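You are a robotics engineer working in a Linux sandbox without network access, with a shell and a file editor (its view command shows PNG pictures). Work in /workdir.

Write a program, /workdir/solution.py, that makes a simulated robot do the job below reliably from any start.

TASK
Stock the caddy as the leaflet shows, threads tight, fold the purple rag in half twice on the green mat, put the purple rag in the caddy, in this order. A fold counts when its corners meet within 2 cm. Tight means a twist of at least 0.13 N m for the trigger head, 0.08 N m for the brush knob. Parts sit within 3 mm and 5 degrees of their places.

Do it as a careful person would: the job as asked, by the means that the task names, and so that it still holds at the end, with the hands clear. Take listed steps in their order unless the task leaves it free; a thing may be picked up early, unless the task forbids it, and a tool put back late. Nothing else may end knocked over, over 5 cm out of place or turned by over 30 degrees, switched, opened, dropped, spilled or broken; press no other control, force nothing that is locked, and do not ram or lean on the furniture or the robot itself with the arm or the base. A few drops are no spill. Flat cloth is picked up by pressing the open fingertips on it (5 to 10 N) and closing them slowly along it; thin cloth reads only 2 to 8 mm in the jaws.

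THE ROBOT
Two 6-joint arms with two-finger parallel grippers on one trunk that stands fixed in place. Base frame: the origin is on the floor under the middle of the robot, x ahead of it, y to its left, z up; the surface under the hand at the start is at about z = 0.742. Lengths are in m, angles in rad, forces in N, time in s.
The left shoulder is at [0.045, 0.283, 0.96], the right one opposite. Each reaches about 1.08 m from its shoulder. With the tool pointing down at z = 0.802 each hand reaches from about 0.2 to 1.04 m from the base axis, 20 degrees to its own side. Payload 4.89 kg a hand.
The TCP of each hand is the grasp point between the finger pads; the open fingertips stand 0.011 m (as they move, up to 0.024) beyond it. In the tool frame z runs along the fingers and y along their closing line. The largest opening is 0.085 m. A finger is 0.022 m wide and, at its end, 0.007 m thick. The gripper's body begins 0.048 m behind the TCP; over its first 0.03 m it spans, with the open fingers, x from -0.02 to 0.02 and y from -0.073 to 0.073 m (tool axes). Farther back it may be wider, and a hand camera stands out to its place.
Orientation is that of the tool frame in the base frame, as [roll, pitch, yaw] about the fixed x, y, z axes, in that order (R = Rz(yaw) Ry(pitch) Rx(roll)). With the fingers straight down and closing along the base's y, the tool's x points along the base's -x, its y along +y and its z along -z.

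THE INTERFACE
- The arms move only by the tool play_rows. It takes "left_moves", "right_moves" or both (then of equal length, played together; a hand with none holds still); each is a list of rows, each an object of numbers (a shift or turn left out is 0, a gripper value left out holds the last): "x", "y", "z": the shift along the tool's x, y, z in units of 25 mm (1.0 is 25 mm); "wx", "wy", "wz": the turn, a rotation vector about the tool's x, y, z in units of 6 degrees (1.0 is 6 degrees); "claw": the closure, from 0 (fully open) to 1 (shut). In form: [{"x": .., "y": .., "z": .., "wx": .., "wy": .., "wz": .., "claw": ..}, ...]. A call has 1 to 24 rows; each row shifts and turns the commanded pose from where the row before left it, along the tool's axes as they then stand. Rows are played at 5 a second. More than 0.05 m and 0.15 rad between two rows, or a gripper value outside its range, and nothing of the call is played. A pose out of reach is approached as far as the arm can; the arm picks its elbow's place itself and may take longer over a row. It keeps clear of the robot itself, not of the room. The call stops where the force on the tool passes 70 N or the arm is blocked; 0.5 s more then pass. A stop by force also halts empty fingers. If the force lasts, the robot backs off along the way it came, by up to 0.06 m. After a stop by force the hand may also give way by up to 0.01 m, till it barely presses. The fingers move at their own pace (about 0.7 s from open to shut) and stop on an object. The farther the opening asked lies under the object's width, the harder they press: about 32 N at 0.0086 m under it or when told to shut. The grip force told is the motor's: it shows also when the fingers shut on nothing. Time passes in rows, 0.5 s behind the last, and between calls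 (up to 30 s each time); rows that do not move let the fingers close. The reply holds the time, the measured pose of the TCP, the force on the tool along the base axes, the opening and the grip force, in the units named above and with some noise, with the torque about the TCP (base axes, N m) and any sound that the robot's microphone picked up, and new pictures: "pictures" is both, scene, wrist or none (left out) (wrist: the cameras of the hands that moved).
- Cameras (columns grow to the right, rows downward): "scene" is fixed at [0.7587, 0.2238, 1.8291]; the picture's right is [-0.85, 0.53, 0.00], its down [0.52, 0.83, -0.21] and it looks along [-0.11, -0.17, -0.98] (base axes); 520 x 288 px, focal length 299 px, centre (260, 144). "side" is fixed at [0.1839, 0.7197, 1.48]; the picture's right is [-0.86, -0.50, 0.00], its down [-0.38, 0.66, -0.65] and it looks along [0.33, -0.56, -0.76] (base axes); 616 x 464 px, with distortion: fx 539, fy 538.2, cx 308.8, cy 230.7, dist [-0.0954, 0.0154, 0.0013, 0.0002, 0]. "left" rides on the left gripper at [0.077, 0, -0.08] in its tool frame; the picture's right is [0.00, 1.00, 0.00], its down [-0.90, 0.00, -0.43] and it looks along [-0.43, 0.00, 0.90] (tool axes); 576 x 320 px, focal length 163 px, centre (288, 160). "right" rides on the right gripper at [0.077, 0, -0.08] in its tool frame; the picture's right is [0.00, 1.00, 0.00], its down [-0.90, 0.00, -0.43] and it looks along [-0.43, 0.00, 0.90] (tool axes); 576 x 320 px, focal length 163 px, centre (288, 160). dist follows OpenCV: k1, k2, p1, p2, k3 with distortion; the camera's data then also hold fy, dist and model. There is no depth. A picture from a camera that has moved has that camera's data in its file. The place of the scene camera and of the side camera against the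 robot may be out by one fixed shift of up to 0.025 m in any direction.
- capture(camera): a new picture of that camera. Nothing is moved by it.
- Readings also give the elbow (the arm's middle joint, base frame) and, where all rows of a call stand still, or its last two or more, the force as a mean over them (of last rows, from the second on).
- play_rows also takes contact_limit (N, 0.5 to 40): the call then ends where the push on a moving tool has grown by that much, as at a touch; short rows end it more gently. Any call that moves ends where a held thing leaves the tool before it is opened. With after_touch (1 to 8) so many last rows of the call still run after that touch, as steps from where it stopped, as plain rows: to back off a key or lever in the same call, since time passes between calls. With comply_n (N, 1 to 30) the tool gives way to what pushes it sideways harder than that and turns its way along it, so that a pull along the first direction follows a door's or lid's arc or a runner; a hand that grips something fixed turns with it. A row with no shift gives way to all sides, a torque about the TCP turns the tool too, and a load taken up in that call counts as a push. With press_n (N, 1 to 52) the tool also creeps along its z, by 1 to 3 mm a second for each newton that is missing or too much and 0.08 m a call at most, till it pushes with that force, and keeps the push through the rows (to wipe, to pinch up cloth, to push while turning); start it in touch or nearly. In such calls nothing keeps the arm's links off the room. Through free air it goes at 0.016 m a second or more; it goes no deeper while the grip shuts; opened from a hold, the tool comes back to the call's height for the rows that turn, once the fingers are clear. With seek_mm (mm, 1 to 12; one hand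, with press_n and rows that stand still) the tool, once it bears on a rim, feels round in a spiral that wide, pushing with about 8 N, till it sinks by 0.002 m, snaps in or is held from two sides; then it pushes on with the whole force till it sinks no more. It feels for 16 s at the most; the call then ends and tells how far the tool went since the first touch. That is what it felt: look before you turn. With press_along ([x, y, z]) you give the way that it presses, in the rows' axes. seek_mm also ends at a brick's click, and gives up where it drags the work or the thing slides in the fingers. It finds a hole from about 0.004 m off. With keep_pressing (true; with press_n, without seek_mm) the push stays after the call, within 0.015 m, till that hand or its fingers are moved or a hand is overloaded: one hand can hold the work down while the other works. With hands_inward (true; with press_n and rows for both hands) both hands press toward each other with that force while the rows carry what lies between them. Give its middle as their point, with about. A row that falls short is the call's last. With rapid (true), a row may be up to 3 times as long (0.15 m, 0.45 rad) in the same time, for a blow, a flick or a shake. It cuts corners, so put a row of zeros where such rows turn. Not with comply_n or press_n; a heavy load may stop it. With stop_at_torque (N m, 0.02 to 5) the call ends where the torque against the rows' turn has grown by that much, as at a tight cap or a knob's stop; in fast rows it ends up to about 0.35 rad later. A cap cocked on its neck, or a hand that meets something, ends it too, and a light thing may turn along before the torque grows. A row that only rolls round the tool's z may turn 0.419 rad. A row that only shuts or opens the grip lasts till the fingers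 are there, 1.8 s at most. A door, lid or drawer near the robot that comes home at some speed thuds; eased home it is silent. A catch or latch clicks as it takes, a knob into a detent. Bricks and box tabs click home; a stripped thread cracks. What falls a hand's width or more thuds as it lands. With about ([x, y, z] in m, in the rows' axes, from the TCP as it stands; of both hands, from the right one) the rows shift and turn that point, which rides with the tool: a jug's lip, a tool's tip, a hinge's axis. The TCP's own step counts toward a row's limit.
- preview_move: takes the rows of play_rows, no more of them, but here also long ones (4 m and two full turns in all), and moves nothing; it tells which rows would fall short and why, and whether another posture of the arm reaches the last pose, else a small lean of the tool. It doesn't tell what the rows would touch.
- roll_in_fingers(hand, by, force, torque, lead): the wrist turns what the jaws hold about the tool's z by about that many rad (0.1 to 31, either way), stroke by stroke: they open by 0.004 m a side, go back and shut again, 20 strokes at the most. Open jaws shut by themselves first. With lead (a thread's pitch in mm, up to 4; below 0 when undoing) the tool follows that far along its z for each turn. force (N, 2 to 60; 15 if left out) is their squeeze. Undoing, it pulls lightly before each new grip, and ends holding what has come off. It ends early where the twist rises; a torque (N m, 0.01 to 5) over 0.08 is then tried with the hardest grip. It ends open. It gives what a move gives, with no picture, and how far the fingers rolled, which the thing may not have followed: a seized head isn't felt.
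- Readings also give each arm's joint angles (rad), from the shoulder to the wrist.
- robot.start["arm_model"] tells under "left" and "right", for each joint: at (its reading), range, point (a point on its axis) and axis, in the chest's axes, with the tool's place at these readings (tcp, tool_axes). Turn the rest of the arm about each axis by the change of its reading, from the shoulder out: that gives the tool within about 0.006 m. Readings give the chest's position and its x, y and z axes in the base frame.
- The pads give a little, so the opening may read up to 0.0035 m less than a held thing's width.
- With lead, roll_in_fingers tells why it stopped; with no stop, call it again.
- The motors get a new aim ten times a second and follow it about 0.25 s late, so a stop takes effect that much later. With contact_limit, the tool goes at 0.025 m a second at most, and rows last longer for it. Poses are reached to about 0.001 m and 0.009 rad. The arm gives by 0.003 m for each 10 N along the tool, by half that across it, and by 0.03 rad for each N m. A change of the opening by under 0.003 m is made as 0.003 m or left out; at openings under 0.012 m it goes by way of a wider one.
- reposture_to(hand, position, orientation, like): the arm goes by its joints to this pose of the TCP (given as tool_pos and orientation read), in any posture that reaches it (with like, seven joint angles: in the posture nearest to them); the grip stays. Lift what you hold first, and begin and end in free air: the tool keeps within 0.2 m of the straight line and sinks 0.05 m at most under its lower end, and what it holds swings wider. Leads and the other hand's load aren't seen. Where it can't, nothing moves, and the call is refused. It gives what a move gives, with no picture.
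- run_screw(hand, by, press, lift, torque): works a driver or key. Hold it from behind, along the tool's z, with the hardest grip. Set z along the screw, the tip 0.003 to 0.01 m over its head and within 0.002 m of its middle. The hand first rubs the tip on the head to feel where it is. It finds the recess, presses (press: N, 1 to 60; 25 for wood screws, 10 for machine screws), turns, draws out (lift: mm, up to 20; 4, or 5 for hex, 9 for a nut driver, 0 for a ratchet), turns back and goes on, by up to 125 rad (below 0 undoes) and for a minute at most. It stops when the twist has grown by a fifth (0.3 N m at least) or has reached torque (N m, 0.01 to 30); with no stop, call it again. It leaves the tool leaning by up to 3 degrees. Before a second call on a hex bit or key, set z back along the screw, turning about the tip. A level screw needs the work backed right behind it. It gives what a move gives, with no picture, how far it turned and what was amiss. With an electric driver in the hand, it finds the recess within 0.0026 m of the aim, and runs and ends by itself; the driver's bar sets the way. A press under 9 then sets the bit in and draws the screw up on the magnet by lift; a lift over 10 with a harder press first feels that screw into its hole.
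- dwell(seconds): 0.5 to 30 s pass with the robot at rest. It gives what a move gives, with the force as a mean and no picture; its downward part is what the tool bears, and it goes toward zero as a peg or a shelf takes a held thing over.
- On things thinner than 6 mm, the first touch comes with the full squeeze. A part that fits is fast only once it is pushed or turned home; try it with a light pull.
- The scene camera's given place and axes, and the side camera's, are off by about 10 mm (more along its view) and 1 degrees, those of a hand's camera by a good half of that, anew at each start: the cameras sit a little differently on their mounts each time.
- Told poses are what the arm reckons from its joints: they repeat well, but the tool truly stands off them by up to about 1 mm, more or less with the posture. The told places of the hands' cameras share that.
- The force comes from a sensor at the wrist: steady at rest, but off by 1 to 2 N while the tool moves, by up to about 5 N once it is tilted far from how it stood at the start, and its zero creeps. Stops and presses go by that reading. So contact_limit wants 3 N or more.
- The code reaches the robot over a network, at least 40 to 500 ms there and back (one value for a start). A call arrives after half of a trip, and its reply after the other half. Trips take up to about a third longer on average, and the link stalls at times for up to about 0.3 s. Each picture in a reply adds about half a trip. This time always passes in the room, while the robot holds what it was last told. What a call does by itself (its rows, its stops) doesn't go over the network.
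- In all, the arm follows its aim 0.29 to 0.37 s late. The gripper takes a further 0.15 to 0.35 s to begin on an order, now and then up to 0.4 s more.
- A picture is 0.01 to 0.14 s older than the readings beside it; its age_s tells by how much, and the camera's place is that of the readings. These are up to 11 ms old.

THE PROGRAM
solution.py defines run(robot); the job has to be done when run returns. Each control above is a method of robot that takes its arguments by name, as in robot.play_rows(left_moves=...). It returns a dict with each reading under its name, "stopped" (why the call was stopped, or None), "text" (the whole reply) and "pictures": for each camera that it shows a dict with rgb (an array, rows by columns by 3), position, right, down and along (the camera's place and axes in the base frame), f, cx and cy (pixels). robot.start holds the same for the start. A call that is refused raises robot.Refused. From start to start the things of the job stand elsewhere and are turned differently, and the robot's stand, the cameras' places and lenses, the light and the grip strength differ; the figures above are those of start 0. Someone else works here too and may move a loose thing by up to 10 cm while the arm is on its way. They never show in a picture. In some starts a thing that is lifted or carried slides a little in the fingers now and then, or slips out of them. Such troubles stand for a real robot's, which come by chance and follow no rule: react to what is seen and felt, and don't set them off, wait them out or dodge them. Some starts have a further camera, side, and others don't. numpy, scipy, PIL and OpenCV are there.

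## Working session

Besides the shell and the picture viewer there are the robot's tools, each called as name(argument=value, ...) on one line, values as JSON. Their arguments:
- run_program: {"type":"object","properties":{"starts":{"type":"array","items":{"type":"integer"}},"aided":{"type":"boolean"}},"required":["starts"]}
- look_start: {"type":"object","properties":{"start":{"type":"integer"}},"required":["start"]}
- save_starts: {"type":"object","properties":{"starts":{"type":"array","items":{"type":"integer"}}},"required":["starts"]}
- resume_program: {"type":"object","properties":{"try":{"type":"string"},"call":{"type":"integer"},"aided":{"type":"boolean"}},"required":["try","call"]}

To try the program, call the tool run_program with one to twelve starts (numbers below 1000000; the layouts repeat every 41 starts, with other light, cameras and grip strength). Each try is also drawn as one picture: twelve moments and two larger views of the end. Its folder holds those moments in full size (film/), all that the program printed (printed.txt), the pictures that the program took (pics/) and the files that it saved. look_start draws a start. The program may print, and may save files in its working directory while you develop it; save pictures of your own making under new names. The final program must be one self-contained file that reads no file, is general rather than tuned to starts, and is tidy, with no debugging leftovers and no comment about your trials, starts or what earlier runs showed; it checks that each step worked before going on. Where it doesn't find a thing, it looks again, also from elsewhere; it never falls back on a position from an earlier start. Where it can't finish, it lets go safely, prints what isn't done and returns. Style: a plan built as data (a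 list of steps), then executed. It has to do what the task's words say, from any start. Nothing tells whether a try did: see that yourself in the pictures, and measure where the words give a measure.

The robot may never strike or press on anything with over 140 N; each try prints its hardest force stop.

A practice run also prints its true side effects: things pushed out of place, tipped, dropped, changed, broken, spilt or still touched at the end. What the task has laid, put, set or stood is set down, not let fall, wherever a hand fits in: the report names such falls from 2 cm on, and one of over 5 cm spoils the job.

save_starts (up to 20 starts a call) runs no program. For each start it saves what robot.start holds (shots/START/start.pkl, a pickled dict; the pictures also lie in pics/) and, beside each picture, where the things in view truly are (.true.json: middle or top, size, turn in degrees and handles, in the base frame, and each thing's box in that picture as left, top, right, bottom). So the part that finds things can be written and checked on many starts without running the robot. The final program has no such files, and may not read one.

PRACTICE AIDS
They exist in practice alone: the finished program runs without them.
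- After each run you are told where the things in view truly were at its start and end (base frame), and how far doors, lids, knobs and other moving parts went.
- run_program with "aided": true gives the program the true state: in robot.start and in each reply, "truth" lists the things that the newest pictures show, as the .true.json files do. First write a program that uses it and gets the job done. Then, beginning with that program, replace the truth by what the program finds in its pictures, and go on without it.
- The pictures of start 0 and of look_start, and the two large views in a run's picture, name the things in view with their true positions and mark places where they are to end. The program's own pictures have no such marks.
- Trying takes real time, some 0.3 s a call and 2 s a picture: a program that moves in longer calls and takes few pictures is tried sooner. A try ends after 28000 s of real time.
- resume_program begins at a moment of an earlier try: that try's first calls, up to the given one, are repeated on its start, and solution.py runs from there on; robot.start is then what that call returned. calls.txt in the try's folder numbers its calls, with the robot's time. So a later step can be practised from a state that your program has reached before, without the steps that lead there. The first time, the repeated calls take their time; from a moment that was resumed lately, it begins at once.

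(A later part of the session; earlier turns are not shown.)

```bash
cd /workdir; cat src/00_head* src/10_geometry* src/20_arm*
```

```text
"""Stock the chair-kit caddy as its leaflet shows, then fold the rag and put it in.

The hand cameras do the seeing: they calibrate themselves on the mat and the caddy,
and every part is found by fitting its shape to the edges in several pictures.
Each grasp is planned against what was seen, and each step is checked afterwards.
"""
import functools
import itertools
import math
from dataclasses import dataclass, field

import cv2
import numpy as np
from scipy import ndimage
from scipy.spatial import ConvexHull
from scipy.spatial.transform import Rotation

SIDES = ("left", "right")
UP = np.array([0.0, 0.0, 1.0])
MM = 0.001
TABLE = 0.742


class Trouble(Exception):
    """A step went wrong in a way that a new attempt may put right."""


# ---------------------------------------------------------------- geometry

def unit(v):
    v = np.asarray(v, float)
    return v / np.maximum(np.linalg.norm(v, axis=-1, keepdims=True), 1e-12)


def norm(v):
    return float(np.linalg.norm(v))


def wrap(angle, period=2 * math.pi):
    return (angle + period / 2) % period - period / 2


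def turn(vector):
    """The rotation matrix of a rotation vector."""
    return cv2.Rodrigues(np.asarray(vector, float))[0]


def turn_vector(matrix):
    return Rotation.from_matrix(matrix).as_rotvec()


def yawed(angle):
    c, s = math.cos(angle), math.sin(angle)
    return np.array([[c, -s, 0.0], [s, c, 0.0], [0.0, 0.0, 1.0]])


def swing(a, b):
    """The least rotation that takes direction a to direction b."""
    axis = np.cross(a, b)
    return turn(unit(axis) * math.atan2(norm(axis), np.dot(a, b)))


def heading(angle):
    return np.array([math.cos(angle), math.sin(angle), 0.0])


def bearing(v):
    return math.atan2(v[1], v[0])


def fingers_down(yaw=0.0):
    """Tool axes with the fingers down and the camera looking toward this bearing."""
    return yawed(yaw) @ np.diag([-1.0, 1.0, -1.0])


class Pose:
    """A place and an orientation; a @ b composes, a(points) maps points."""

    def __init__(self, p=(0, 0, 0), R=None):
        self.p = np.array(p, float)
        self.R = np.eye(3) if R is None else np.array(R, float)

    def __matmul__(self, other):
        return Pose(self(other.p), self.R @ other.R)

    def __call__(self, points):
        return np.asarray(points, float) @ self.R.T + self.p

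    def local(self, points):
        return (np.asarray(points, float) - self.p) @ self.R

    def inverse(self):
        return Pose(-self.R.T @ self.p, self.R.T)

    def shifted(self, by):
        return Pose(self.p + by, self.R)

    def raised(self, by):
        return self.shifted(UP * by)

    def at_height(self, z):
        return self.raised(z - self.p[2])

    def turned(self, R, about):
        """This pose after a rotation (base axes) about a point."""
        return Pose(about + R @ (self.p - about), R @ self.R)

    @property
    def axis(self):
        return self.R[:, 2]

    @property
    def yaw(self):
        return bearing(self.R[:, 0])

    @property
    def tilt(self):
        return math.acos(np.clip(self.R[2, 2], -1, 1))


# ---------------------------------------------------------------- arms

FULL_OPENING = 0.085
ROW_SHIFT, ROW_TURN = 0.025, math.radians(6)
MAX_ROWS = 24
WRIST_RANGE = 2.9
LIMB_RADIUS = 0.075
MIRROR = np.diag([1.0, -1.0, 1.0])


def finger_reach(opening):
    """How far the fingertips stand beyond the TCP at this opening."""
    return float(np.interp(opening, [0, 0.017, 0.038, 0.059, 0.085], [0.024, 0.0243, 0.0227, 0.0189, 0.0107]))


class Kinematics:
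    """The elbow-up posture of one arm, with lengths taken from the robot's own model."""

    def __init__(self, start, side):
        model = start["arm_model"][side]
        self.flip = np.eye(3) if side == "left" else MIRROR
        point = (np.array(model["point"]) + start["chest position"]) @ self.flip
        tcp = (np.array(model["tcp"]) + start["chest position"]) @ self.flip
        across = np.array(model["axis"][1]) @ self.flip
        along_wrist = np.array(model["axis"][5]) @ self.flip

        def in_plane(v):
            return norm(v - across * (v @ across))

        centre = point[5] + along_wrist * ((point[6] - point[5]) @ along_wrist)
        self.base = point[0]
        self.upper, self.fore = in_plane(point[3] - point[1]), in_plane(point[4] - point[3])
        self.link, self.hand = in_plane(centre - point[4]), norm(tcp - centre)
        self.offset = abs((centre - self.base) @ across)

    def solve(self, pose):
        """(reach to spare, wrist roll, wrist bend, points along the arm) for a TCP pose."""
        z, x = self.flip @ pose.R[:, 2], self.flip @ pose.R[:, 0]
        centre = self.flip @ pose.p - self.hand * z
        v = centre - self.base
        pan = -bearing(v) - math.asin(min(1.0, self.offset / math.hypot(v[0], v[1])))
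        across, out = np.array([math.sin(pan), math.cos(pan), 0.0]), heading(-pan)
        link = unit(np.cross(z, across))
        wrist = v - self.link * link
        r, h = wrist @ out, wrist[2]
        span = math.hypot(r, h)
        cosine = (self.upper ** 2 + span ** 2 - self.fore ** 2) / (2 * self.upper * span)
        rise = math.atan2(h, r) + math.acos(np.clip(cosine, -1, 1))
        elbow = self.base + self.upper * (math.cos(rise) * out + math.sin(rise) * UP)
        roll = math.atan2(np.cross(-link, x) @ -z, -link @ x)
        points = np.array([elbow, self.base + r * out + h * UP, self.base + wrist, centre]) @ self.flip
        spare = min(self.upper + self.fore - span, span - 0.2)
        return spare, roll, math.asin(np.clip(z @ across, -1, 1)), points

    def limbs(self, pose):
        """Points along the arm, from the shoulder to the wrist."""
        joints = np.vstack([self.base @ self.flip, self.solve(pose)[3]])
        return np.vstack([np.linspace(a, b, 2 + int(norm(b - a) / 0.05))[1:] for a, b in zip(joints, joints[1:])])

    def reaches(self, pose, spare=0.006):
        left, roll, bend, _ = self.solve(pose)
        return left > spare and abs(roll) < WRIST_RANGE and abs(bend) < 1.2


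class Arm:
    """One arm: its latest readings, and rows that take its tool from pose to pose."""

    def __init__(self, body, side):
        self.body, self.side = body, side
        self.kin = Kinematics(body.robot.start, side)
        self.mount, self.cast = Pose(), (MAT_TINT, 4.5)

    def reading(self, name):
        return self.body.readings[f"{self.side}_{name}"]

    @property
    def pose(self):
        return Pose(self.reading("tool_pos"), Rotation.from_euler("xyz", self.reading("orientation")).as_matrix())

    @property
    def opening(self):
        return self.reading("width")

    @property
    def force(self):
        return np.array(self.reading("contact_force"))

    def between(self, a, b):
        """Poses from a to b as a function of 0..1, rolling the way the wrist's range allows."""
        lean = swing(a.axis, b.axis)
        lean_vector, twist = turn_vector(lean), turn_vector((lean @ a.R).T @ b.R)[2]

        def path(t, roll):
            return Pose(a.p + t * (b.p - a.p), turn(lean_vector * t) @ a.R @ yawed(roll * t))

        rolls = np.unwrap([self.kin.solve(path(t, twist))[1] for t in np.linspace(0, 1, 5)])
        if abs(rolls[-1]) > math.pi:
            twist -= math.copysign(2 * math.pi, twist)
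        return (lambda t: path(t, twist)), math.hypot(norm(lean_vector), twist)

    def rows(self, poses, start=None):
        """The rows that step through these poses."""
        rows, last = [], start or self.pose
        for pose in poses:
            step = last.inverse() @ pose
            values = [*(step.p / ROW_SHIFT), *(turn_vector(step.R) / ROW_TURN)]
            rows.append(dict(zip(("x", "y", "z", "wx", "wy", "wz"), map(float, values))))
            last = pose
        return rows

    def play(self, rows, **options):
        return self.body.play({self: rows}, **options)

    def move(self, *poses, **options):
        """Go through these poses; tells whether the arm got there without a stop."""
        return self.body.move({self: poses}, **options)

    def shift(self, by, **options):
        return self.move(self.pose.shifted(by), **options)

    def rest(self, rows=2, **options):
        return self.play([{"x": 0.0}] * rows, **options)

    def set_opening(self, opening):
        self.play([{"claw": float(np.clip(1 - opening / FULL_OPENING, 0, 1))}])


class Body:
    """Both arms, and the calls that move them."""

    def __init__(self, robot):
        self.robot, self.readings = robot, dict(robot.start)
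        self.left, self.right = self.arms = [Arm(self, side) for side in SIDES]

    def other(self, arm):
        return self.right if arm is self.left else self.left

    def call(self, name, **arguments):
        reply = getattr(self.robot, name)(**arguments)
        self.readings.update(reply)
        return reply

    def play(self, rows, **options):
        """Play the rows of one arm or of both; tells whether they all ran."""
        for first in range(0, max(map(len, rows.values())), MAX_ROWS):
            moves = {f"{arm.side}_moves": part[first:first + MAX_ROWS] for arm, part in rows.items()}
            if self.call("play_rows", **moves, **options)["stopped"]:
                return False
        return True

    def move(self, routes, step=0.045, spin=0.14, **options):
        """Take each arm through its poses, leg by leg together, by at most step and spin a row."""
        poses = {arm: [arm.pose] for arm in routes}
        for leg in range(max(map(len, routes.values()))):
            paths, count = {}, 1
            for arm, route in routes.items():
                a, b = poses[arm][-1], route[min(leg, len(route) - 1)]
                paths[arm], angle = arm.between(a, b)
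                count = max(count, math.ceil(norm(b.p - a.p) / step), math.ceil(angle / spin))
            for arm, path in paths.items():
                poses[arm] += [path((i + 1) / count) for i in range(count)]
        return self.play({arm: arm.rows(way[1:]) for arm, way in poses.items()}, **options)
```

```bash
cd /workdir; cat src/30_shapes* src/35_models* src/40_vision*
```

```text
# ---------------------------------------------------------------- shapes

def ring(radius, z, count=32, centre=(0, 0)):
    angles = np.arange(count) * 2 * math.pi / count
    return np.c_[centre[0] + radius * np.cos(angles), centre[1] + radius * np.sin(angles), np.full(count, z)]


def oblong(width, length, z, centre=(0, 0), bevel=0.0):
    x, y, b = width / 2, length / 2, bevel
    corners = [(x, y), (-x, y), (-x, -y), (x, -y)] if not b else [
        (x, y - b), (x - b, y), (b - x, y), (-x, y - b), (-x, b - y), (b - x, -y), (x - b, -y), (x, b - y)]
    return np.c_[np.array(corners) + centre, np.full(len(corners), z)]


class Solid:
    """A convex piece of a thing, given in mm, with sample points on its edges and its faces.

    A mouth is the outline of an opening in its top face. Colours name what its surface may look like.
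    """

    def __init__(self, *outlines, colours=(), mouth=None, creases=True, spacing=3.0):
        self.vertices = np.vstack(outlines) * MM
        self.colours = colours
        hull = ConvexHull(self.vertices)
        self.planes = np.unique(hull.equations.round(7), axis=0)
        edges = []
        for i, (corners, neighbours) in enumerate(zip(hull.simplices, hull.neighbors)):
            for k, j in enumerate(neighbours):
                a, b = hull.equations[i, :3], hull.equations[j, :3]
                if i < j and a @ b < 0.9999:
                    edges.append((*self.vertices[np.delete(corners, k)], a, b, creases and a @ b < 0.6))
        if mouth is not None:
            edges += [(a * MM, b * MM, UP, UP, True) for a, b in zip(mouth, np.roll(mouth, 1, 0))]
        samples = []
        for start, end, a, b, sharp in edges:
            count = max(1, round(norm(end - start) / (spacing * MM)))
            samples += [(start + (end - start) * (i + 0.5) / count, unit(end - start), a, b, sharp) for i in range(count)]
        self.samples = [np.array(column) for column in zip(*samples)]
        triangles = self.vertices[hull.simplices]
        areas = np.linalg.norm(np.cross(triangles[:, 1] - triangles[:, 0], triangles[:, 2] - triangles[:, 0]), axis=1) / 2
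        random = np.random.default_rng(0)
        picks = random.choice(len(areas), int(np.clip(areas.sum() / (2 * spacing * MM) ** 2, 24, 400)), p=areas / areas.sum())
        self.skin = np.einsum("nk,nkd->nd", random.dirichlet([1, 1, 1], len(picks)), triangles[picks])
        self.skin_normals = hull.equations[picks, :3]

    def depth(self, points):
        """Roughly how far points lie outside (negative: inside)."""
        return (points @ self.planes[:, :3].T + self.planes[:, 3]).max(-1)

    def hides(self, eye, points, slack=0.4 * MM):
        """Whether the piece stands between the eye and these points."""
        at_eye = self.planes[:, :3] @ eye + self.planes[:, 3] + slack
        rate = (points - eye) @ self.planes[:, :3].T
        t = -at_eye / np.where(abs(rate) < 1e-12, 1e-12, rate)
        enter = np.where(rate <= -1e-12, t, 0).max(1)
        leave = np.where(rate > -1e-12, t, 1).min(1)
        return enter < np.minimum(leave, 1)


def rod(diameter, bottom, top, centre=(0, 0), bore=0, **options):
    mouth = ring(bore / 2, top, centre=centre) if bore else None
    return Solid(ring(diameter / 2, bottom, centre=centre), ring(diameter / 2, top, centre=centre), mouth=mouth, **options)


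def block(width, length, bottom, top, centre=(0, 0), wall=0, bevel=0, **options):
    mouth = oblong(width - 2 * wall, length - 2 * wall, top, centre) if wall else None
    return Solid(oblong(width, length, bottom, centre, bevel), oblong(width, length, top, centre, bevel), mouth=mouth, **options)


def slab(profile, thickness, **options):
    """An outline in x and z, drawn out along y."""
    x, z = np.array(profile, float).T
    return Solid(*[np.c_[x, np.full(len(x), y), z] for y in (-thickness / 2, thickness / 2)], **options)


class Shape:
    """A thing made of solids, with its origin under its axis."""

    def __init__(self, *solids):
        self.solids = solids
        self.points, self.along, self.face_a, self.face_b, self.sharp = [
            np.concatenate(column) for column in zip(*[solid.samples for solid in solids])]
        self.vertices = np.vstack([solid.vertices for solid in solids])
        self.skin = np.vstack([solid.skin for solid in solids])
        self.skin_normals = np.vstack([solid.skin_normals for solid in solids])
        self.skin_owner = np.concatenate([np.full(len(solid.skin), i) for i, solid in enumerate(solids)])
        self.height = self.vertices[:, 2].max()
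        self.middle = (self.vertices.min(0) + self.vertices.max(0)) / 2
        self.radius = np.linalg.norm(self.vertices - self.middle, axis=1).max()

    def hides(self, eye, points):
        return np.any([solid.hides(eye, points) for solid in self.solids], axis=0)

    def depth(self, points):
        return np.min([solid.depth(points) for solid in self.solids], axis=0)

    def edges_from(self, eye):
        """The edge samples that show from this place, and which of them lie on an outline."""
        sight = eye - self.points
        a, b = (sight * self.face_a).sum(1) > 0, (sight * self.face_b).sum(1) > 0
        shown = np.flatnonzero((a != b) | (a & b & self.sharp))
        shown = shown[~self.hides(eye, self.points[shown])]
        return shown, (a != b)[shown]


# ---------------------------------------------------------------- the things of the job (sizes in mm)

MAT = Shape(block(400, 900, -2, 0, colours=("mat",), spacing=12))
BLUE = {"colours": ("blue",), "spacing": 4}
CADDY = Shape(
    block(201.5, 207.5, 0, 28, (0, -42), wall=3.6, **BLUE), block(200.5, 85, 0, 5, (0, 103), **BLUE),
    block(57.7, 57.7, 5, 42.5, (-66, 101.2), wall=3.6, **BLUE), block(44, 78, 5, 18, (4.8, 101.2), wall=3.4, **BLUE),
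    rod(30.2, 5, 48, (70, 101.2), bore=22.1, **BLUE))


GREEN, ORANGE, WOOD = ({"colours": (name,)} for name in ("green", "orange", "wood"))
GREY = {"colours": ("white", "grey")}
BOTTLE = Shape(
    Solid(oblong(49.4, 49.4, 0, bevel=3.8), oblong(49.4, 49.4, 91, bevel=3.8), ring(14, 114, 8), creases=False, **GREEN),
    rod(25.6, 114, 128, bore=18.8, **GREEN))
TUBE = Shape(rod(6.4, 0, 120, **GREY), rod(24.8, 120, 128, **GREY))
BRUSH = Shape(block(34.5, 68.5, 0, 17, colours=("dark", "wood")), block(35.2, 69, 17, 33.2, creases=False, **WOOD),
              rod(5, 33.2, 46, **GREY))
KNOB = Shape(rod(27.7, 0, 25.2, colours=("red",)))
HANDLE = Shape(rod(20.8, 0, 76, **ORANGE), rod(40.3, 76, 80, **ORANGE), rod(23.6, 80, 150.5, **ORANGE))
ROLL = Shape(rod(39.1, 0.3, 75.9, **GREY), rod(26.8, -0.3, 76.5, colours=("amber", "wood")))
COVER = Shape(rod(46.1, 0, 76.3, colours=("amber", "orange")))
RACK = Shape(block(280, 48, 0, 8, spacing=6, **WOOD), rod(21, 8, 63, (-100, 0), **WOOD), rod(21, 8, 16, **WOOD),
             rod(32, 8, 40, (110, 0), bore=22, **WOOD))
TRIGGER = Shape(
    rod(33.8, 0, 25, **GREY), rod(20.1, 25, 47.5, **GREY),
    slab([(15.3, 47), (-12, 46), (-45.3, 51), (-45.3, 62.8), (-20, 65.5), (15.3, 63)], 16.8, creases=False, **GREY),
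    slab([(-45.3, 51), (-55, 51), (-55, 61.3), (-45.3, 61.3)], 11.2, creases=False, **GREEN),
    slab([(-34.5, 47), (-26, 47), (-37.8, 13.3), (-41.4, 14.3)], 10.2, creases=False, **GREEN))


# ---------------------------------------------------------------- pictures

CAMERA = Pose([0.077, 0, -0.0806], np.array([[0, 1, 0], [-0.9028, 0, -0.43], [-0.43, 0, 0.9028]]).T)
MAT_TINT = np.array([-0.29, -0.11])
TABLE_LIGHT = 0.55
# Tints are log(red / green) and log(blue / green), less those of the mat in the same picture.
TINTS = {
    "mat": [(0, 0), (-0.05, -0.02), (0.05, 0.02)],
    "grey": [(0.26, 0.13), (0.26, 0.08), (0.22, 0.16), (0.2, 0.09)],
    "beige": [(0.33, -0.02), (0.32, 0.03)],
    "blue": [(-0.1, 0.4), (-0.3, 0.45), (-0.55, 0.5), (-0.05, 0.3)],
    "purple": [(0.44, 0.41), (0.35, 0.26), (0.55, 0.6)],
    "wood": [(0.44, -0.2), (0.52, -0.28), (0.5, -0.45), (0.4, -0.12)],
    "amber": [(0.71, -0.34), (0.68, -0.22), (0.62, -0.3)],
    "orange": [(0.92, -0.73), (0.85, -0.5), (1.1, -0.7), (0.9, -1.1)],
    "red": [(1.14, 0.0), (0.85, 0.08), (1.5, 0.0), (1.15, -0.2)],
    "green": [(-0.5, -0.18), (-0.25, -0.12), (-0.9, -0.25)],
}
COLOURS = [*TINTS, "white", "dark", "unseen"]
UNSEEN = COLOURS.index("unseen")


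def colour_table(*names):
    return np.isin(COLOURS, names)


def tint_table():
    steps = (np.arange(256) - 128) / 64
    grid = np.stack(np.meshgrid(steps, steps, indexing="ij"), -1)
    gaps = [np.min([np.linalg.norm(grid - tint, axis=-1) for tint in tints], axis=0) for tints in TINTS.values()]
    return np.argmin(gaps, axis=0).astype(np.uint8)


TINT_TABLE = tint_table()


def sample(image, uv):
    """The image's values at these pixel places."""
    flat = np.asarray(uv, np.float32).reshape(-1, 2)
    rows = np.resize(flat, (-(-len(flat) // 1024), 1024, 2))
    values = cv2.remap(image, rows, None, cv2.INTER_LINEAR, borderMode=cv2.BORDER_REPLICATE)
    return values.reshape(-1, *image.shape[2:])[:len(flat)].reshape(*uv.shape[:-1], *image.shape[2:])


def gripper_shape(opening):
    return gripper_at(round(opening / MM))


@functools.cache
def gripper_at(millimetres):
    """The gripper and the wrist in the tool frame: fingers, their links, palm, body, the box behind it, camera, wrist."""
    half, tip = millimetres / 2, finger_reach(millimetres * MM) / MM
    solids = []
    for sign in (-1, 1):
        def cut(width, inner, outer, z):
            return oblong(width, outer - inner, z, (0, sign * (inner + outer) / 2))
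        solids += [Solid(cut(22, half, half + 7, tip), cut(22, half, half + 9, tip - 20), cut(24, half, half + 14, tip - 38)),
                   Solid(cut(28, half + 1, half + 17, tip - 38), cut(38, half + 2, half + 30, tip - 56),
                         cut(40, 2, min(73, half + 48), -66), cut(40, 0, min(66, half + 50), -92))]
    return Shape(*solids, block(42, 76, -85, -48), block(42, 88, -105, -83), rod(78, -200, -96), block(22, 34, -122, -82, (-40, 0)),
                 block(50, 30, -120, -88, (56, 0)), block(38, 32, -108, -72, (84, 0)), rod(84, -300, -200))


class View:
    """A picture with its camera, and the colour name of each pixel."""

    def __init__(self, picture, arm=None):
        self.arm, self.focal = arm, picture["f"]
        self.centre = np.array([picture["cx"], picture["cy"]]) - 0.5
        axes = np.array([picture[name] for name in ("right", "down", "along")]).T
        self.told = Pose(picture["position"], Rotation.from_matrix(axes).as_matrix())
        rgb = np.asarray(picture["rgb"], np.float32)
        self.size = np.array(rgb.shape[1::-1])
        self.name_colours(rgb)
        self.image = cv2.GaussianBlur(rgb, (0, 0), 0.6) / self.brightness
        self.blind = self.robot_outline() if arm else np.zeros(self.size[::-1], bool)
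        self.blind[:3] = self.blind[-3:] = self.blind[:, :3] = self.blind[:, -3:] = True
        self.labels[self.blind] = UNSEEN

    def robot_outline(self):
        """The pixels that show the hand's own fingers or the other arm."""
        arm, other = self.arm, self.arm.body.other(self.arm)
        hidden = self.silhouette(gripper_shape(arm.opening), arm.pose, 6, 5) | self.silhouette(gripper_shape(other.opening), other.pose, 4)
        limbs = other.kin.limbs(other.pose) - self.pose.p
        rays = self.rays(np.stack(np.meshgrid(*[np.arange(2, side, 4) for side in self.size]), -1))
        covered = (rays @ limbs.T > np.sqrt(np.maximum((limbs ** 2).sum(1) - LIMB_RADIUS ** 2, 0))).any(-1)
        return hidden | (cv2.resize(covered.astype(np.uint8), self.size.tolist(), interpolation=cv2.INTER_NEAREST) > 0)

    def name_colours(self, rgb):
        logs = np.log(cv2.GaussianBlur(rgb, (0, 0), 0.8) + 4)
        tint, light = logs[..., ::2] - logs[..., 1:2], logs.mean(-1)
        cast, level = self.arm.cast if self.arm else (MAT_TINT, 4.5)
        for radius in (0.13, 0.08, 0.05):
            near = (np.linalg.norm(tint - cast, axis=-1) < radius) & (light > 3.7)
            if near.mean() > 0.02:
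                cast, level = np.median(tint[near], axis=0), np.median(light[near])
        if self.arm:
            self.arm.cast = cast, level
        self.tint, self.light, self.brightness = tint - cast, light - level, math.exp(level)
        index = np.clip(self.tint * 64 + 128.5, 0, 255).astype(int)
        self.labels = TINT_TABLE[index[..., 0], index[..., 1]]
        self.labels[self.mask("grey", "beige", "purple") & (self.light < -0.25) & (self.tint[..., 1] < 0.3)] = COLOURS.index("dark")
        grey = (self.mask("grey") & (self.light > 0.3)).astype(np.float32)
        around = (cv2.blur(grey * self.light, (61, 61)) + 0.1 * TABLE_LIGHT) / (cv2.blur(grey, (61, 61)) + 0.1)
        self.labels[(grey > 0) & (self.light > around + 0.13)] = COLOURS.index("white")

    @property
    def pose(self):
        return self.told @ self.arm.mount if self.arm else self.told

    def project(self, points):
        local = self.pose.local(points)
        return self.centre + self.focal * local[..., :2] / np.maximum(local[..., 2:], 1e-4)

    def rays(self, uv):
        flat = (np.asarray(uv, float) - self.centre) / self.focal
        return unit(np.concatenate([flat, np.ones_like(flat[..., :1])], -1) @ self.pose.R.T)

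    def on_plane(self, uv, z):
        rays, eye = self.rays(uv), self.pose.p
        return eye + rays * ((z - eye[2]) / np.minimum(rays[..., 2], -1e-3))[..., None]

    def mask(self, *colours):
        return colour_table(*colours)[self.labels]

    def silhouette(self, shape, pose, grow=0, solids=None):
        mask = np.zeros(self.size[::-1], np.uint8)
        for solid in shape.solids[:solids]:
            points = pose(solid.vertices)
            ahead = self.pose.local(points)[:, 2] > 0.01
            if ahead.sum() > 2:
                outline = np.clip(self.project(points[ahead]), -2000, 2000)
                cv2.fillConvexPoly(mask, cv2.convexHull((outline * 16).astype(np.int32)), 1, shift=4)
        return cv2.dilate(mask, np.ones((2 * grow + 1,) * 2, np.uint8)) > 0

    def labels_under(self, uv):
        pixel = np.clip(uv + 0.5, 0, self.size - 1).astype(int)
        return self.labels[pixel[..., 1], pixel[..., 0]]

    def sees(self, uv):
        """Whether these pixels lie in the picture and clear of the robot."""
        return self.labels_under(uv) != UNSEEN

    def labels_at(self, points):
        return self.labels_under(self.project(points))


# ---------------------------------------------------------------- fitting shapes to pictures

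ON_TABLE = (0.05, 0.05, 0.0005, 0.001, 0.001, 1.0)
ANY_WAY = (0.05, 0.05, 0.05, 0.5, 0.5, 0.5)
MOUNT_PLAY = np.array([0.006, 0.006, 0.006, 0.01, 0.01, 0.01])
EDGE_STRENGTH = 0.035


class Sighting:
    """A shape at a pose, and how far a fit may shift and turn it along the given axes."""

    def __init__(self, shape, pose, play=ON_TABLE, axes=None):
        self.shape, self.pose, self.guess = shape, pose, pose
        self.play, self.axes = np.array(play), np.eye(3) if axes is None else axes
        self.score, self.seen = 0.0, 0

    @property
    def middle(self):
        return self.pose(self.shape.middle)

    def drift(self):
        """The shift and turn since the first guess, along the axes of its play."""
        shift = self.middle - self.guess(self.shape.middle)
        return np.r_[shift @ self.axes, turn_vector(self.pose.R @ self.guess.R.T) @ self.axes]

    def nudge(self, step):
        self.pose = self.pose.turned(turn(self.axes @ step[3:]), self.middle).shifted(self.axes @ step[:3])


def edge_samples(view, sighting, others=(), outline_only=False):
    """Points on the shape's visible edges, their pixels, and the outward directions across them."""
    shape, pose, eye = sighting.shape, sighting.pose, view.pose.p
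    index, outline = shape.edges_from(pose.local(eye))
    index = index[outline] if outline_only else index
    points = pose(shape.points[index])
    uv = view.project(points)
    keep = view.sees(uv)
    for other in others:
        if other is not sighting and keep.any():
            keep[keep] = ~other.shape.hides(other.pose.local(eye), other.pose.local(points[keep]))
    index, points, uv = index[keep], points[keep], uv[keep]
    along = unit(view.project(points + MM * shape.along[index] @ pose.R.T) - uv)
    across = np.c_[-along[:, 1], along[:, 0]]
    outward = view.project(points + MM * (shape.face_a[index] + shape.face_b[index]) @ pose.R.T) - uv
    return points, uv, across * np.where((outward * across).sum(1) < 0, -1, 1)[:, None]


def find_edges(view, uv, across, reach, colours=None):
    """For each pixel, the offset across to the likeliest edge within reach, and its weight.

    With colours, the edge is where those colours end; else it is any step in the picture.
    """
    offsets = np.arange(-reach - 1.5, reach + 1.6, 0.5)
    spots = uv[:, None] + offsets[:, None] * across[:, None]
    along = np.c_[across[:, 1], -across[:, 0]][:, None]
    image = cv2.GaussianBlur(view.mask(*colours).astype(np.float32), (0, 0), 1.0) if colours else view.image
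    profile = sum(sample(image, spots + side * along) for side in (-1, 0, 1)) / 3
    slope = profile[:, :-2] - profile[:, 2:]
    strength = np.maximum(slope, 0) * 0.3 if colours else np.linalg.norm(slope, axis=-1)
    before, here, after = strength[:, :-2], strength[:, 1:-1], strength[:, 2:]
    offsets = offsets[2:-2]
    firm = here / (here + EDGE_STRENGTH * 2)
    merit = np.where((here >= before) & (here > after), firm * np.exp(-0.7 * (offsets / reach) ** 2), 0)
    rows, best = np.arange(len(uv)), merit.argmax(1)
    a, b, c = before[rows, best], here[rows, best], after[rows, best]
    offset = offsets[best] + 0.25 * np.clip((c - a) / np.maximum(2 * b - a - c, 1e-9), -1, 1)
    return offset, np.where(merit[rows, best] > 0, b ** 2 / (b ** 2 + EDGE_STRENGTH ** 2), 0)


def fit(views, sightings, reaches=(3, 2, 1.5, 1.5), by_colour=False, arms=(), others=()):
    """Move the sightings, and the camera mounts of these arms, till the shapes' edges meet those in the views."""
    first = {item: 6 * i for i, item in enumerate([*sightings, *arms])}
    for reach in reaches:
        blocks, offsets, weights = [], [], []
        for sighting in sightings:
            colours = {name for solid in sighting.shape.solids for name in solid.colours} if by_colour else None
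            hits = []
            for view in views:
                points, uv, across = edge_samples(view, sighting, [*sightings, *others], by_colour)
                if not len(points):
                    continue
                offset, weight = find_edges(view, uv, across, reach, colours)
                local = view.pose.local(points)
                slope = np.c_[across, -(across * local[:, :2]).sum(1) / local[:, 2]] * view.focal / local[:, 2:]
                world = slope @ view.pose.R.T
                rows = np.zeros((len(points), 6 * len(first)))
                rows[:, first[sighting]:][:, :6] = np.c_[world @ sighting.axes, np.cross(points - sighting.middle, world) @ sighting.axes]
                if view.arm in arms:
                    rows[:, first[view.arm]:][:, :6] = -np.c_[slope, np.cross(local, slope)]
                blocks.append(rows), offsets.append(offset), weights.append(weight)
                hits.append(weight * np.exp(-(offset / 0.9) ** 2))
            sighting.seen = sum(map(len, hits))
            sighting.score = float(np.concatenate(hits).mean()) if hits else 0.0
        if not blocks:
            return
        jacobian, offset, weight = np.vstack(blocks), np.concatenate(offsets), np.concatenate(weights)
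        firmness = 1.0 / np.concatenate([s.play for s in sightings] + [MOUNT_PLAY] * len(arms)) ** 2
        drift = np.concatenate([s.drift() for s in sightings] + [np.r_[a.mount.p, turn_vector(a.mount.R)] for a in arms])
        step = np.zeros(len(drift))
        for scale in (reach, reach / 2, reach / 3):
            trust = weight / (1 + ((offset - jacobian @ step) / scale) ** 2) / reach ** 2
            step = np.linalg.solve(jacobian.T @ (jacobian * trust[:, None]) + np.diag(firmness),
                                   jacobian.T @ (trust * offset) - firmness * drift)
        for sighting in sightings:
            sighting.nudge(step[first[sighting]:][:6])
        for arm in arms:
            part = step[first[arm]:][:6]
            arm.mount = arm.mount @ Pose(part[:3], turn(part[3:]))
```

```bash
cd /workdir; cat src/42_kinds* src/45_find* dev/e10.py tools/load.py tools/t10.py tools/crops.py tools/table.py
```

```text
# ---------------------------------------------------------------- kinds of things

def likeness_table():
    """How far a pixel of one colour (column) speaks for a surface of another (row)."""
    table = np.eye(len(COLOURS))
    for surface, pixel, worth in (("grey", "grey", 0.5), ("green", "mat", 0.3), ("amber", "wood", 0.4), ("wood", "amber", 0.5),
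                                  ("orange", "amber", 0.4), ("grey", "amber", 0.4), ("grey", "beige", 0.2)):
        table[COLOURS.index(surface), COLOURS.index(pixel)] = worth
    return table


LIKENESS = likeness_table()


def end_for_end(shape):
    return Pose(UP * shape.height, turn([math.pi, 0, 0]))


def half_turn(shape):
    return Pose(2 * shape.middle * [1, 1, 0], yawed(math.pi))


@dataclass(eq=False)
class Kind:
    """A thing of the job: its shape, the colours that give it away, and how it may be held.

    Symmetry counts the turns about its axis that leave it alike (0: round). Twins are poses that are
    easily taken for its own. A flat thing always lies as it should. Holds are heights on its axis.
    """
    name: str
    shape: Shape
    telling: tuple
    symmetry: int = 0
    holds: tuple = ()
    twins: tuple = ()
    flat: bool = False

    def __post_init__(self):
        shape, random = self.shape, np.random.default_rng(0)
        bare = shape.depth(shape.skin + 0.5 * MM * shape.skin_normals) > 0
        each = 48 // len(shape.solids)
        self.probes = np.concatenate([random.permutation(np.flatnonzero(bare & (shape.skin_owner == i)))[:each]
                                      for i in range(len(shape.solids))])
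        looks = np.array([colour_table(*solid.colours) for solid in shape.solids])[shape.skin_owner]
        self.looks = np.clip(looks[self.probes] @ LIKENESS, 0, 1)
        self.telling_skin = np.flatnonzero((looks & colour_table(*self.telling)).any(1))

    def alike(self, steps=24):
        """The turns about its axis that change nothing."""
        count = self.symmetry or steps
        return [Pose(R=yawed(2 * math.pi * i / count)) for i in range(count)]

    def gap(self, a, b):
        """About how far its parts lie apart between two poses."""
        ends = np.array([[0, 0, 0], [0, 0, self.shape.height]])
        spin = abs(wrap((a.inverse() @ b).yaw, 2 * math.pi / self.symmetry)) if self.symmetry else 0
        return max(np.linalg.norm(a(ends) - b(ends), axis=1).max(), spin * self.shape.radius / 2)


caddy = Kind("caddy", CADDY, ("blue",), 1, twins=(half_turn(CADDY),), flat=True)
rack = Kind("rack", RACK, ("wood",), 1, twins=(half_turn(RACK),), flat=True)
bottle = Kind("bottle", BOTTLE, ("green",), 4)
tube = Kind("dip tube", TUBE, ("white",), twins=(end_for_end(TUBE),))
trigger = Kind("trigger head", TRIGGER, ("green", "white"), 1)
brush = Kind("brush", BRUSH, ("wood",), 2, twins=(end_for_end(BRUSH),))
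knob = Kind("brush knob", KNOB, ("red",))
handle = Kind("roller handle", HANDLE, ("orange",), twins=(end_for_end(HANDLE),))
roll = Kind("lint roll", ROLL, ("amber", "wood"))
cover = Kind("roll cover", COVER, ("amber",))


# ---------------------------------------------------------------- finding things

BENCH = np.array([[-0.26, -0.56], [0.40, 0.62]])


def locate_mat(views):
    """A first guess of the mat's pose: the place and turn that cover most of its colour."""
    cell = 0.01
    xs, ys = np.arange(-0.2, 1.6, cell), np.arange(-0.9, 0.9, cell)
    grid = np.stack(np.meshgrid(xs, ys, [TABLE], indexing="ij"), -1)[:, :, 0]
    evidence = np.zeros(grid.shape[:2], np.float32)
    for view in views:
        labels = view.labels_at(grid)
        evidence += colour_table("mat")[labels] - 0.6 * colour_table("grey", "white", "beige")[labels]
    found = []
    offsets = np.stack(np.meshgrid(*[np.arange(-55, 56) * cell] * 2, [0.0], indexing="ij"), -1)[:, :, 0]
    for yaw in np.radians(np.arange(-20, 21, 4)):
        cover = cv2.filter2D(evidence, -1, (abs(offsets @ yawed(yaw))[..., :2] < MAT.vertices.max(0)[:2]).all(-1).astype(np.float32))
        best = np.unravel_index(cover.argmax(), cover.shape)
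        found.append((cover[best], Pose(grid[best], yawed(yaw))))
    return max(found, key=lambda item: item[0])[1]


def seeds(views, kind, mat, others, count=8):
    """Points where patches of the thing's telling colours meet, seen from several places."""
    telling, found = colour_table(*kind.telling), []
    heights = TABLE + np.arange(0.002, 0.2, 0.003)
    for view in views:
        mask = telling[view.labels].astype(np.uint8)
        patches, numbers, stats, _ = cv2.connectedComponentsWithStats(mask, connectivity=4)
        spread = stats[1:, cv2.CC_STAT_AREA] ** 0.5 * (view.pose.p[2] - TABLE) / view.focal
        likely = 1 + np.flatnonzero((spread > kind.shape.radius / 12) & (spread < kind.shape.radius * 5))
        if not len(likely):
            continue
        middles = ndimage.maximum_position(cv2.distanceTransform(mask, cv2.DIST_L2, 3), numbers, likely)
        lines = view.on_plane(np.array(middles)[:, None, ::-1], heights)
        labels = np.array([other.labels_at(lines) for other in views])
        hits, seen = telling[labels].sum(0), (labels != UNSEEN).sum(0)
        votes = np.where(within_bench(mat, lines) & (hits > 1), hits / (seen + 1.0), 0)
        votes = ndimage.gaussian_filter1d(votes, 1.5, axis=1) - 0.5 * (heights - TABLE)
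        found += [(row.max(), line[row.argmax()]) for row, line in zip(votes, lines) if row.max() > 0.3]
    chosen = []
    for _, point in sorted(found, key=lambda item: -item[0]):
        taken = any(other.shape.depth(other.pose.local(point)) < 0.003 for other in others if other.shape is not CADDY)
        if not taken and all(norm(point - other) > 0.6 * kind.shape.radius for other in chosen):
            chosen.append(point)
    return chosen[:count]


def within_bench(mat, points):
    local = mat.local(points)
    return ((local[..., :2] > BENCH[0]) & (local[..., :2] < BENCH[1])).all(-1)


def colour_merit(views, kind, turns, places):
    """For many poses at once: how well the shape's colours fill its outline in the views, and end there."""
    shape = kind.shape
    points = np.einsum("nij,mj->nmi", turns, shape.skin[kind.probes]) + places[:, None]
    normals = np.einsum("nij,mj->nmi", turns, shape.skin_normals[kind.probes])
    probe = np.arange(len(kind.probes))
    inner = outer = inner_count = outer_count = 0
    for view in views:
        within, beyond = view.labels_at(points - 1.5 * MM * normals), view.labels_at(points + 4 * MM * normals)
        facing = (unit(view.pose.p - points) * normals).sum(-1)
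        shown, grazing = (facing > -0.1) & (within != UNSEEN), (1 - abs(facing)) ** 2 * (beyond != UNSEEN)
        inner, inner_count = inner + (shown * kind.looks[probe, within]).sum(1), inner_count + shown.sum(1)
        outer, outer_count = outer + (grazing * kind.looks[probe, beyond]).sum(1), outer_count + grazing.sum(1)
    rise = (turns[:, 2] @ shape.vertices.T).min(1) + places[:, 2] - TABLE
    afloat = np.clip((rise - 0.009) * 4, 0, 0.25) + np.maximum(-rise - 0.002, 0) * 30
    return inner / (inner_count + len(probe) / 4) - 0.4 * outer / (outer_count + 1) - afloat


def guesses(views, kind, seed, random, count=3):
    """The likeliest poses of a thing that has a telling colour at this point."""
    draws = 6000
    ups = unit(random.normal(size=(draws, 3)))
    ups[::2] = np.vstack([np.eye(3), -np.eye(3), [UP] * 4])[random.integers(10, size=draws // 2)] + 0.01 * ups[::2]
    ups = np.tile(UP, (draws, 1)) if kind.flat else unit(ups)
    ahead = unit(np.cross(ups, random.normal(size=(draws, 3))))
    turns = np.stack([ahead, np.cross(ups, ahead), ups], 1)
    anchors = kind.shape.skin[random.choice(kind.telling_skin, draws)] * 0.85 + 0.15 * kind.shape.middle
    places = seed - np.einsum("nij,nj->ni", turns, anchors)
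    rise = (turns[:, 2] @ kind.shape.vertices.T).min(1) + places[:, 2] - TABLE
    keep = np.argsort(abs(rise - 0.004) + 0.012 * random.random(draws))[:900]
    turns, places = turns[keep], places[keep] - UP * (rise[keep] if kind.flat else np.minimum(rise[keep], 0))[:, None]
    free = np.array([0, 0, 1]) if kind.flat else np.ones(3)
    best = np.argsort(-colour_merit(views, kind, turns, places))
    for number, scale in ((24, 0.3), (16, 0.2), (12, 0.15), (8, 0.1), (6, 0.07), (6, 0.05), (6, 0.03)):
        turns, places, tries = turns[best[:number]], places[best[:number]], 24
        steps = random.normal(size=(2, number, tries, 3)) * scale * random.random((2, number, tries, 1))
        steps[:, :, 0] = 0
        spins = Rotation.from_rotvec((steps[0] * free * 1.5).reshape(-1, 3)).as_matrix()
        middles = np.repeat(places + turns @ kind.shape.middle, tries, 0)
        turns = spins @ np.repeat(turns, tries, 0)
        places = middles + steps[1].reshape(-1, 3) * kind.shape.radius * ([1, 1, 0] if kind.flat else 0.8) - turns @ kind.shape.middle
        merit = colour_merit(views, kind, turns, places)
        best = merit.reshape(number, tries).argmax(1) + tries * np.arange(number)
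        best = best[np.argsort(-merit[best])]
    chosen = []
    for i in best:
        pose = Pose(places[i], turns[i])
        if merit[i] > max(0.25, merit[best[0]] - 0.08) and all(kind.gap(pose, other) > 0.008 for other in chosen):
            chosen.append(pose)
    return chosen[:count]


def refine(views, kind, pose, others=(), reaches=(3, 2, 1.5, 1.5)):
    """Fit a thing from this guess; one that seems to stand on the mat is then fitted as standing."""
    sighting = Sighting(kind.shape, pose, ON_TABLE if kind.flat else ANY_WAY)
    fit(views, [sighting], reaches, others=others)
    pose = sighting.pose
    if not kind.flat and pose.tilt < 0.12 and abs(pose.p[2] - TABLE) < 0.004:
        standing = Sighting(kind.shape, pose.turned(swing(pose.axis, UP), sighting.middle).at_height(TABLE))
        fit(views, [standing], reaches[-3:], others=others)
        sighting = standing if standing.score > sighting.score - 0.03 else sighting
    colours = colour_merit(views, kind, sighting.pose.R[None], sighting.pose.p[None])[0]
    sighting.merit = (sighting.score + colours) / 2 * min(1.0, sighting.seen / 20)
    return sighting


def best_fit(views, kind, poses, others=()):
    """The best of the fits from these guesses and from the poses that look like them."""
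    best = max((refine(views, kind, pose, others) for pose in poses), key=lambda sighting: sighting.merit, default=None)
    rivals = [refine(views, kind, best.pose @ twin, others) for twin in kind.twins] if best else []
    return max([best, *rivals], key=lambda sighting: sighting.merit) if best else None


def search(views, kind, mat, others=(), hints=()):
    """Look for a thing anywhere on the bench, in any pose; None if nothing is like it."""
    random, poses = np.random.default_rng(len(views)), list(hints)
    for seed in seeds(views, kind, mat, others):
        showing = [view for view in views if view.labels_at(seed) != UNSEEN]
        nearest = sorted(showing, key=lambda view: norm(view.pose.p - seed))[:6]
        poses += guesses(nearest, kind, seed, random)
    return best_fit(views, kind, poses, others)


import pickle
class Log:
    def __init__(s,robot):
        s.robot=robot; s.items=[]; s.start={k:v for k,v in robot.start.items()}; s.T={}
        s.note(robot.start)
    def note(s,r):
        for t in r.get('truth',[]): s.T[t['name']+('_top' if 'top' in t else '')]=t
    def snap(s,b,a,tag):
        r=b.call('capture',camera=a.side); s.note(r)
        s.items.append(dict(tag=tag,side=a.side,pic=r['pictures'][a.side],readings={k:v for k,v in b.readings.items() if k.startswith(SIDES)},truth=dict(s.T)))
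    def save(s): pickle.dump(dict(start=s.start,items=s.items),open('log.pkl','wb'))
def within_reach(arm,pose):
    base=arm.kin.base@arm.kin.flip
    for _ in range(40):
        if arm.kin.solve(pose)[0]>0.015: break
        pose=pose.shifted(0.01*unit((base-pose.p)*[1,1,0]))
    for k in range(20):
        r=arm.kin.solve(pose)[1]
        if abs(r)<2.8: break
        pose=min((Pose(pose.p,yawed(d)@pose.R) for d in (0.1,-0.1)),key=lambda p:abs(arm.kin.solve(p)[1]))
    return pose
SURVEY=[((-0.08,0.14,0),(-0.08,-0.42,0)),((0.14,0.16,100),(0.14,-0.42,-100)),((0.17,0.46,155),(0.12,-0.12,-155)),((0.02,0.52,-120),(0.02,-0.1,120)),((-0.12,0.45,-30),(-0.12,-0.15,30))]
def run(robot):
    b=Body(robot); L,R=b.arms; log=Log(robot)
    try:
        pics=robot.start['pictures']
        views=[View(pics[a.side],a) for a in b.arms]+[View(pics['scene'])]
        mat=locate_mat(views); print('mat',mat.p,mat.yaw,log.T['green mat_top']['top'])
        b.move({a:[a.pose.at_height(1.06)] for a in b.arms})
        for pair in SURVEY:
            b.move({a:[within_reach(a,Pose(mat([x,y,1.06-TABLE]),fingers_down(math.radians(yaw))))] for a,(x,y,yaw) in zip(b.arms,pair)})
            for a in b.arms: log.snap(b,a,'survey')
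        b.move({R:[Pose([0.4,-0.55,1.06],fingers_down())]})
        def close(a,n,z):
            for yaw in (-2.0,0,2.0):
                P=within_reach(a,Pose([*log.T[n]['centre'][:2],z],fingers_down(yaw)))
                if P.p[0]>mat.p[0]+0.16: P=P.shifted([mat.p[0]+0.16-P.p[0],0,0])
                if norm((P.p-a.pose.p)[:2])>0.08: a.move(a.pose.at_height(1.0),P.at_height(1.0))
                a.move(P); log.snap(b,a,n)
        for n in ('caddy','trigger head','roller handle'): close(L,n,0.94)
        b.move({L:[L.pose.at_height(1.06),Pose([0.4,0.55,1.06],fingers_down())]})
        for n in ('square bottle','brush knob','lint roll'): close(R,n,0.92)
    finally: log.save()
import sys,glob,pickle,os,time
os.chdir('/workdir')
for f in sorted(glob.glob('src/*.py')): exec(compile(open(f).read(),f,'exec'))
np.set_printoptions(precision=4,suppress=True,linewidth=200)
sys.path.insert(0,'tools')
class Rb: pass
def replay(run,tags=None):
    d=pickle.load(open(f'{run}/log.pkl','rb')); r=Rb(); r.start=d['start']; b=Body(r); pics=r.start['pictures']
    b.first=[View(pics[a.side],a) for a in b.arms]+[View(pics['scene'])] if 'scene' in pics else []; out=[]
    for i,e in enumerate(d['items']):
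        if tags and e['tag'] not in tags and i not in tags: continue
        b.readings.update(e['readings']); pic=e['pic']
        if 'jpg' in pic: pic['rgb']=cv2.imdecode(pic['jpg'],1)
        v=View(pic,getattr(b,e['side'])); v.tag=e['tag']; v.rgb=pic['rgb']; v.truth=e.get('truth'); v.n=i; v.item=e; v.tool=v.arm.pose; out.append(v)
    return b,out,d['items'][-1].get('truth')
PAL=dict(mat=(40,90,50),grey=(160,160,160),beige=(220,210,170),blue=(40,90,220),purple=(170,60,220),wood=(130,90,30),amber=(255,190,90),orange=(255,100,0),red=(220,0,40),green=(0,255,80),dark=(20,20,20),white=(255,255,255),unseen=(60,0,0))
def labelimg(v): return np.array([PAL[c] for c in COLOURS],np.uint8)[v.labels]
def overlay(v,sightings,centre=None,half=60,sc=4,labels=False,base=None):
    im=base if base is not None else labelimg(v) if labels else v.rgb
    c=v.project(centre) if centre is not None else v.centre
    hw,hh=(half,half) if np.isscalar(half) else half
    M=np.array([[sc,0,sc*(hw-c[0])],[0,sc,sc*(hh-c[1])]],float)
    o=cv2.warpAffine(im,M,(int(2*hw*sc),int(2*hh*sc)),flags=cv2.INTER_CUBIC)
    for s in sightings:
        _,uv,_=edge_samples(v,s,sightings)
        for u in uv@M[:,:2].T+M[:,2]: cv2.circle(o,tuple((u*8).round().astype(int).tolist()),6,(255,255,0),-1,cv2.LINE_AA,3)
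    return o
def save(ims,cols,name='a'):
    H=max(a.shape[0] for a in ims);W=max(a.shape[1] for a in ims); rows=(len(ims)+cols-1)//cols
    M=np.zeros((rows*H,cols*W,3),np.uint8)
    for i,a in enumerate(ims): M[i//cols*H:i//cols*H+a.shape[0],i%cols*W:i%cols*W+a.shape[1]]=a
    cv2.imwrite(f'view/{name}.png',M[:,:,::-1])
def truthpose(t,shape=None):
    return Pose([t['centre'][0],t['centre'][1],t['foot_top_z'][0]],yawed(math.radians(t['yaw'])))
RUNS=sorted(glob.glob('runs/015_*'))
exec(open('tools/load.py').read())
NAMES={'bottle':'square bottle','brush':'seat brush'}
def err(kind,s,T):
    t=T.get(NAMES.get(kind.name,kind.name))
    if s is None: return 'NONE'
    if t is None: return '%.2f'%s.merit
    e=(s.middle-t['centre'])*1000
    if kind is caddy: e[2]=0
    return '%s(%.1f,%.1f,%.1f|%.0f/%d|%.2f)'%('!!' if norm(e)>6 else '',*e,np.degrees(s.pose.tilt),t['tilt'],s.merit)
def calib(b,V):
    mat=Sighting(MAT,locate_mat(b.first))
    fit(V,[mat],(12,8,5),by_colour=True,arms=b.arms)
    c=search(V,caddy,mat.pose)
    fit(V,[mat,c],(6,4),by_colour=True,arms=b.arms)
    c=best_fit(V,caddy,[c.pose])
    fit(V,[mat,c],(3,2,1.5,1.5),arms=b.arms)
    return mat,c
def everything(run):
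    t0=time.time(); b,V,T=replay(run); S=[v for v in V if v.tag=='survey']
    mat,c=calib(b,S); found={caddy:c}
    for k in (rack,bottle,handle,cover,brush,knob,roll,trigger,tube):
        hints=[found[rack].pose@Pose([-0.1,0,0.008])] if k is tube else []
        s=search(S,k,mat.pose,[x for x in found.values() if x],hints); found[k]=s
    fit(S,[mat]+[s for s in found.values() if s and s.merit>0.5],(2,1.5,1.5),arms=b.arms)
    pickle.dump(dict(mounts=[(a.mount.p,a.mount.R) for a in b.arms],mat=(mat.pose.p,mat.pose.R),found={k.name:(s.pose.p,s.pose.R) for k,s in found.items() if s}),open(run+'/found.pkl','wb'))
    return run[-2:]+' %.0fs '%(time.time()-t0)+' '.join(k.name.split()[-1][:4]+err(k,s,T) for k,s in found.items())
if __name__=='__main__':
    from multiprocessing import Pool
    runs=[r for r in RUNS if len(sys.argv)<2 or r[-2:] in sys.argv[1:]]
    for l in Pool(2).imap(everything,runs): print(l)
exec(open('tools/load.py').read())
def loaded(run,tags=None):
    b,V,T=replay(run,tags); f=pickle.load(open(run+'/found.pkl','rb'))
    for a,m in zip(b.arms,f['mounts']): a.mount=Pose(*m)
    return b,V,T,Pose(*f['mat']),{k:Pose(*v) for k,v in f['found'].items()}
if __name__=='__main__':
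  ims=[]
  for a in sys.argv[1:]:
    s,n=a.split(':'); b,V,T,mat,F=loaded('runs/015_start'+s,['survey']); c=np.array([t for k,t in T.items() if n in k][0]['centre'])
    W=sorted([v for v in V if v.labels_at(c)!=UNSEEN],key=lambda v:norm(v.pose.p-c))[:4]; print(a,len([v for v in V if v.labels_at(c)!=UNSEEN]))
    row=[overlay(v,[],c,26,3.8,l) for v in W for l in (False,True)]; ims+=row+[row[0]*0]*(8-len(row))
  save(ims,8)
import json,glob,pickle,os,sys
def things(s):
    th={}
    for f in glob.glob(f'shots/{s}/pics/*.true.json'):
        for t in json.load(open(f))['things']:
            k=t['name']+('_top' if 'top' in t else '')
            th[k]=t
    return th
if __name__=='__main__':
  for s in range(41):
    th=things(s)
    def f(k,z=False):
        if k not in th: return '   ?   '
        t=th[k];c=t.get('centre',t.get('top'))
        return f"{c[0]:.2f},{c[1]:+.2f}"+(f",{c[2]:.3f}" if z else '')+(f" T{t['tilt']}" if t.get('tilt') else '')
    print(s,'mat',f('green mat_top'),'cad',f('caddy'),int(th['caddy']['yaw']),'| tube',f('dip tube',1),'| hnd',f('roller handle',1),'| trg',f('trigger head',1),int(th['trigger head']['yaw']),'|',[ (k,th[k]['tilt']) for k in ['square bottle','seat brush','lint roll','roll cover','brush knob'] if k in th and th[k]['tilt']], th['purple rag']['lies_open'])
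```

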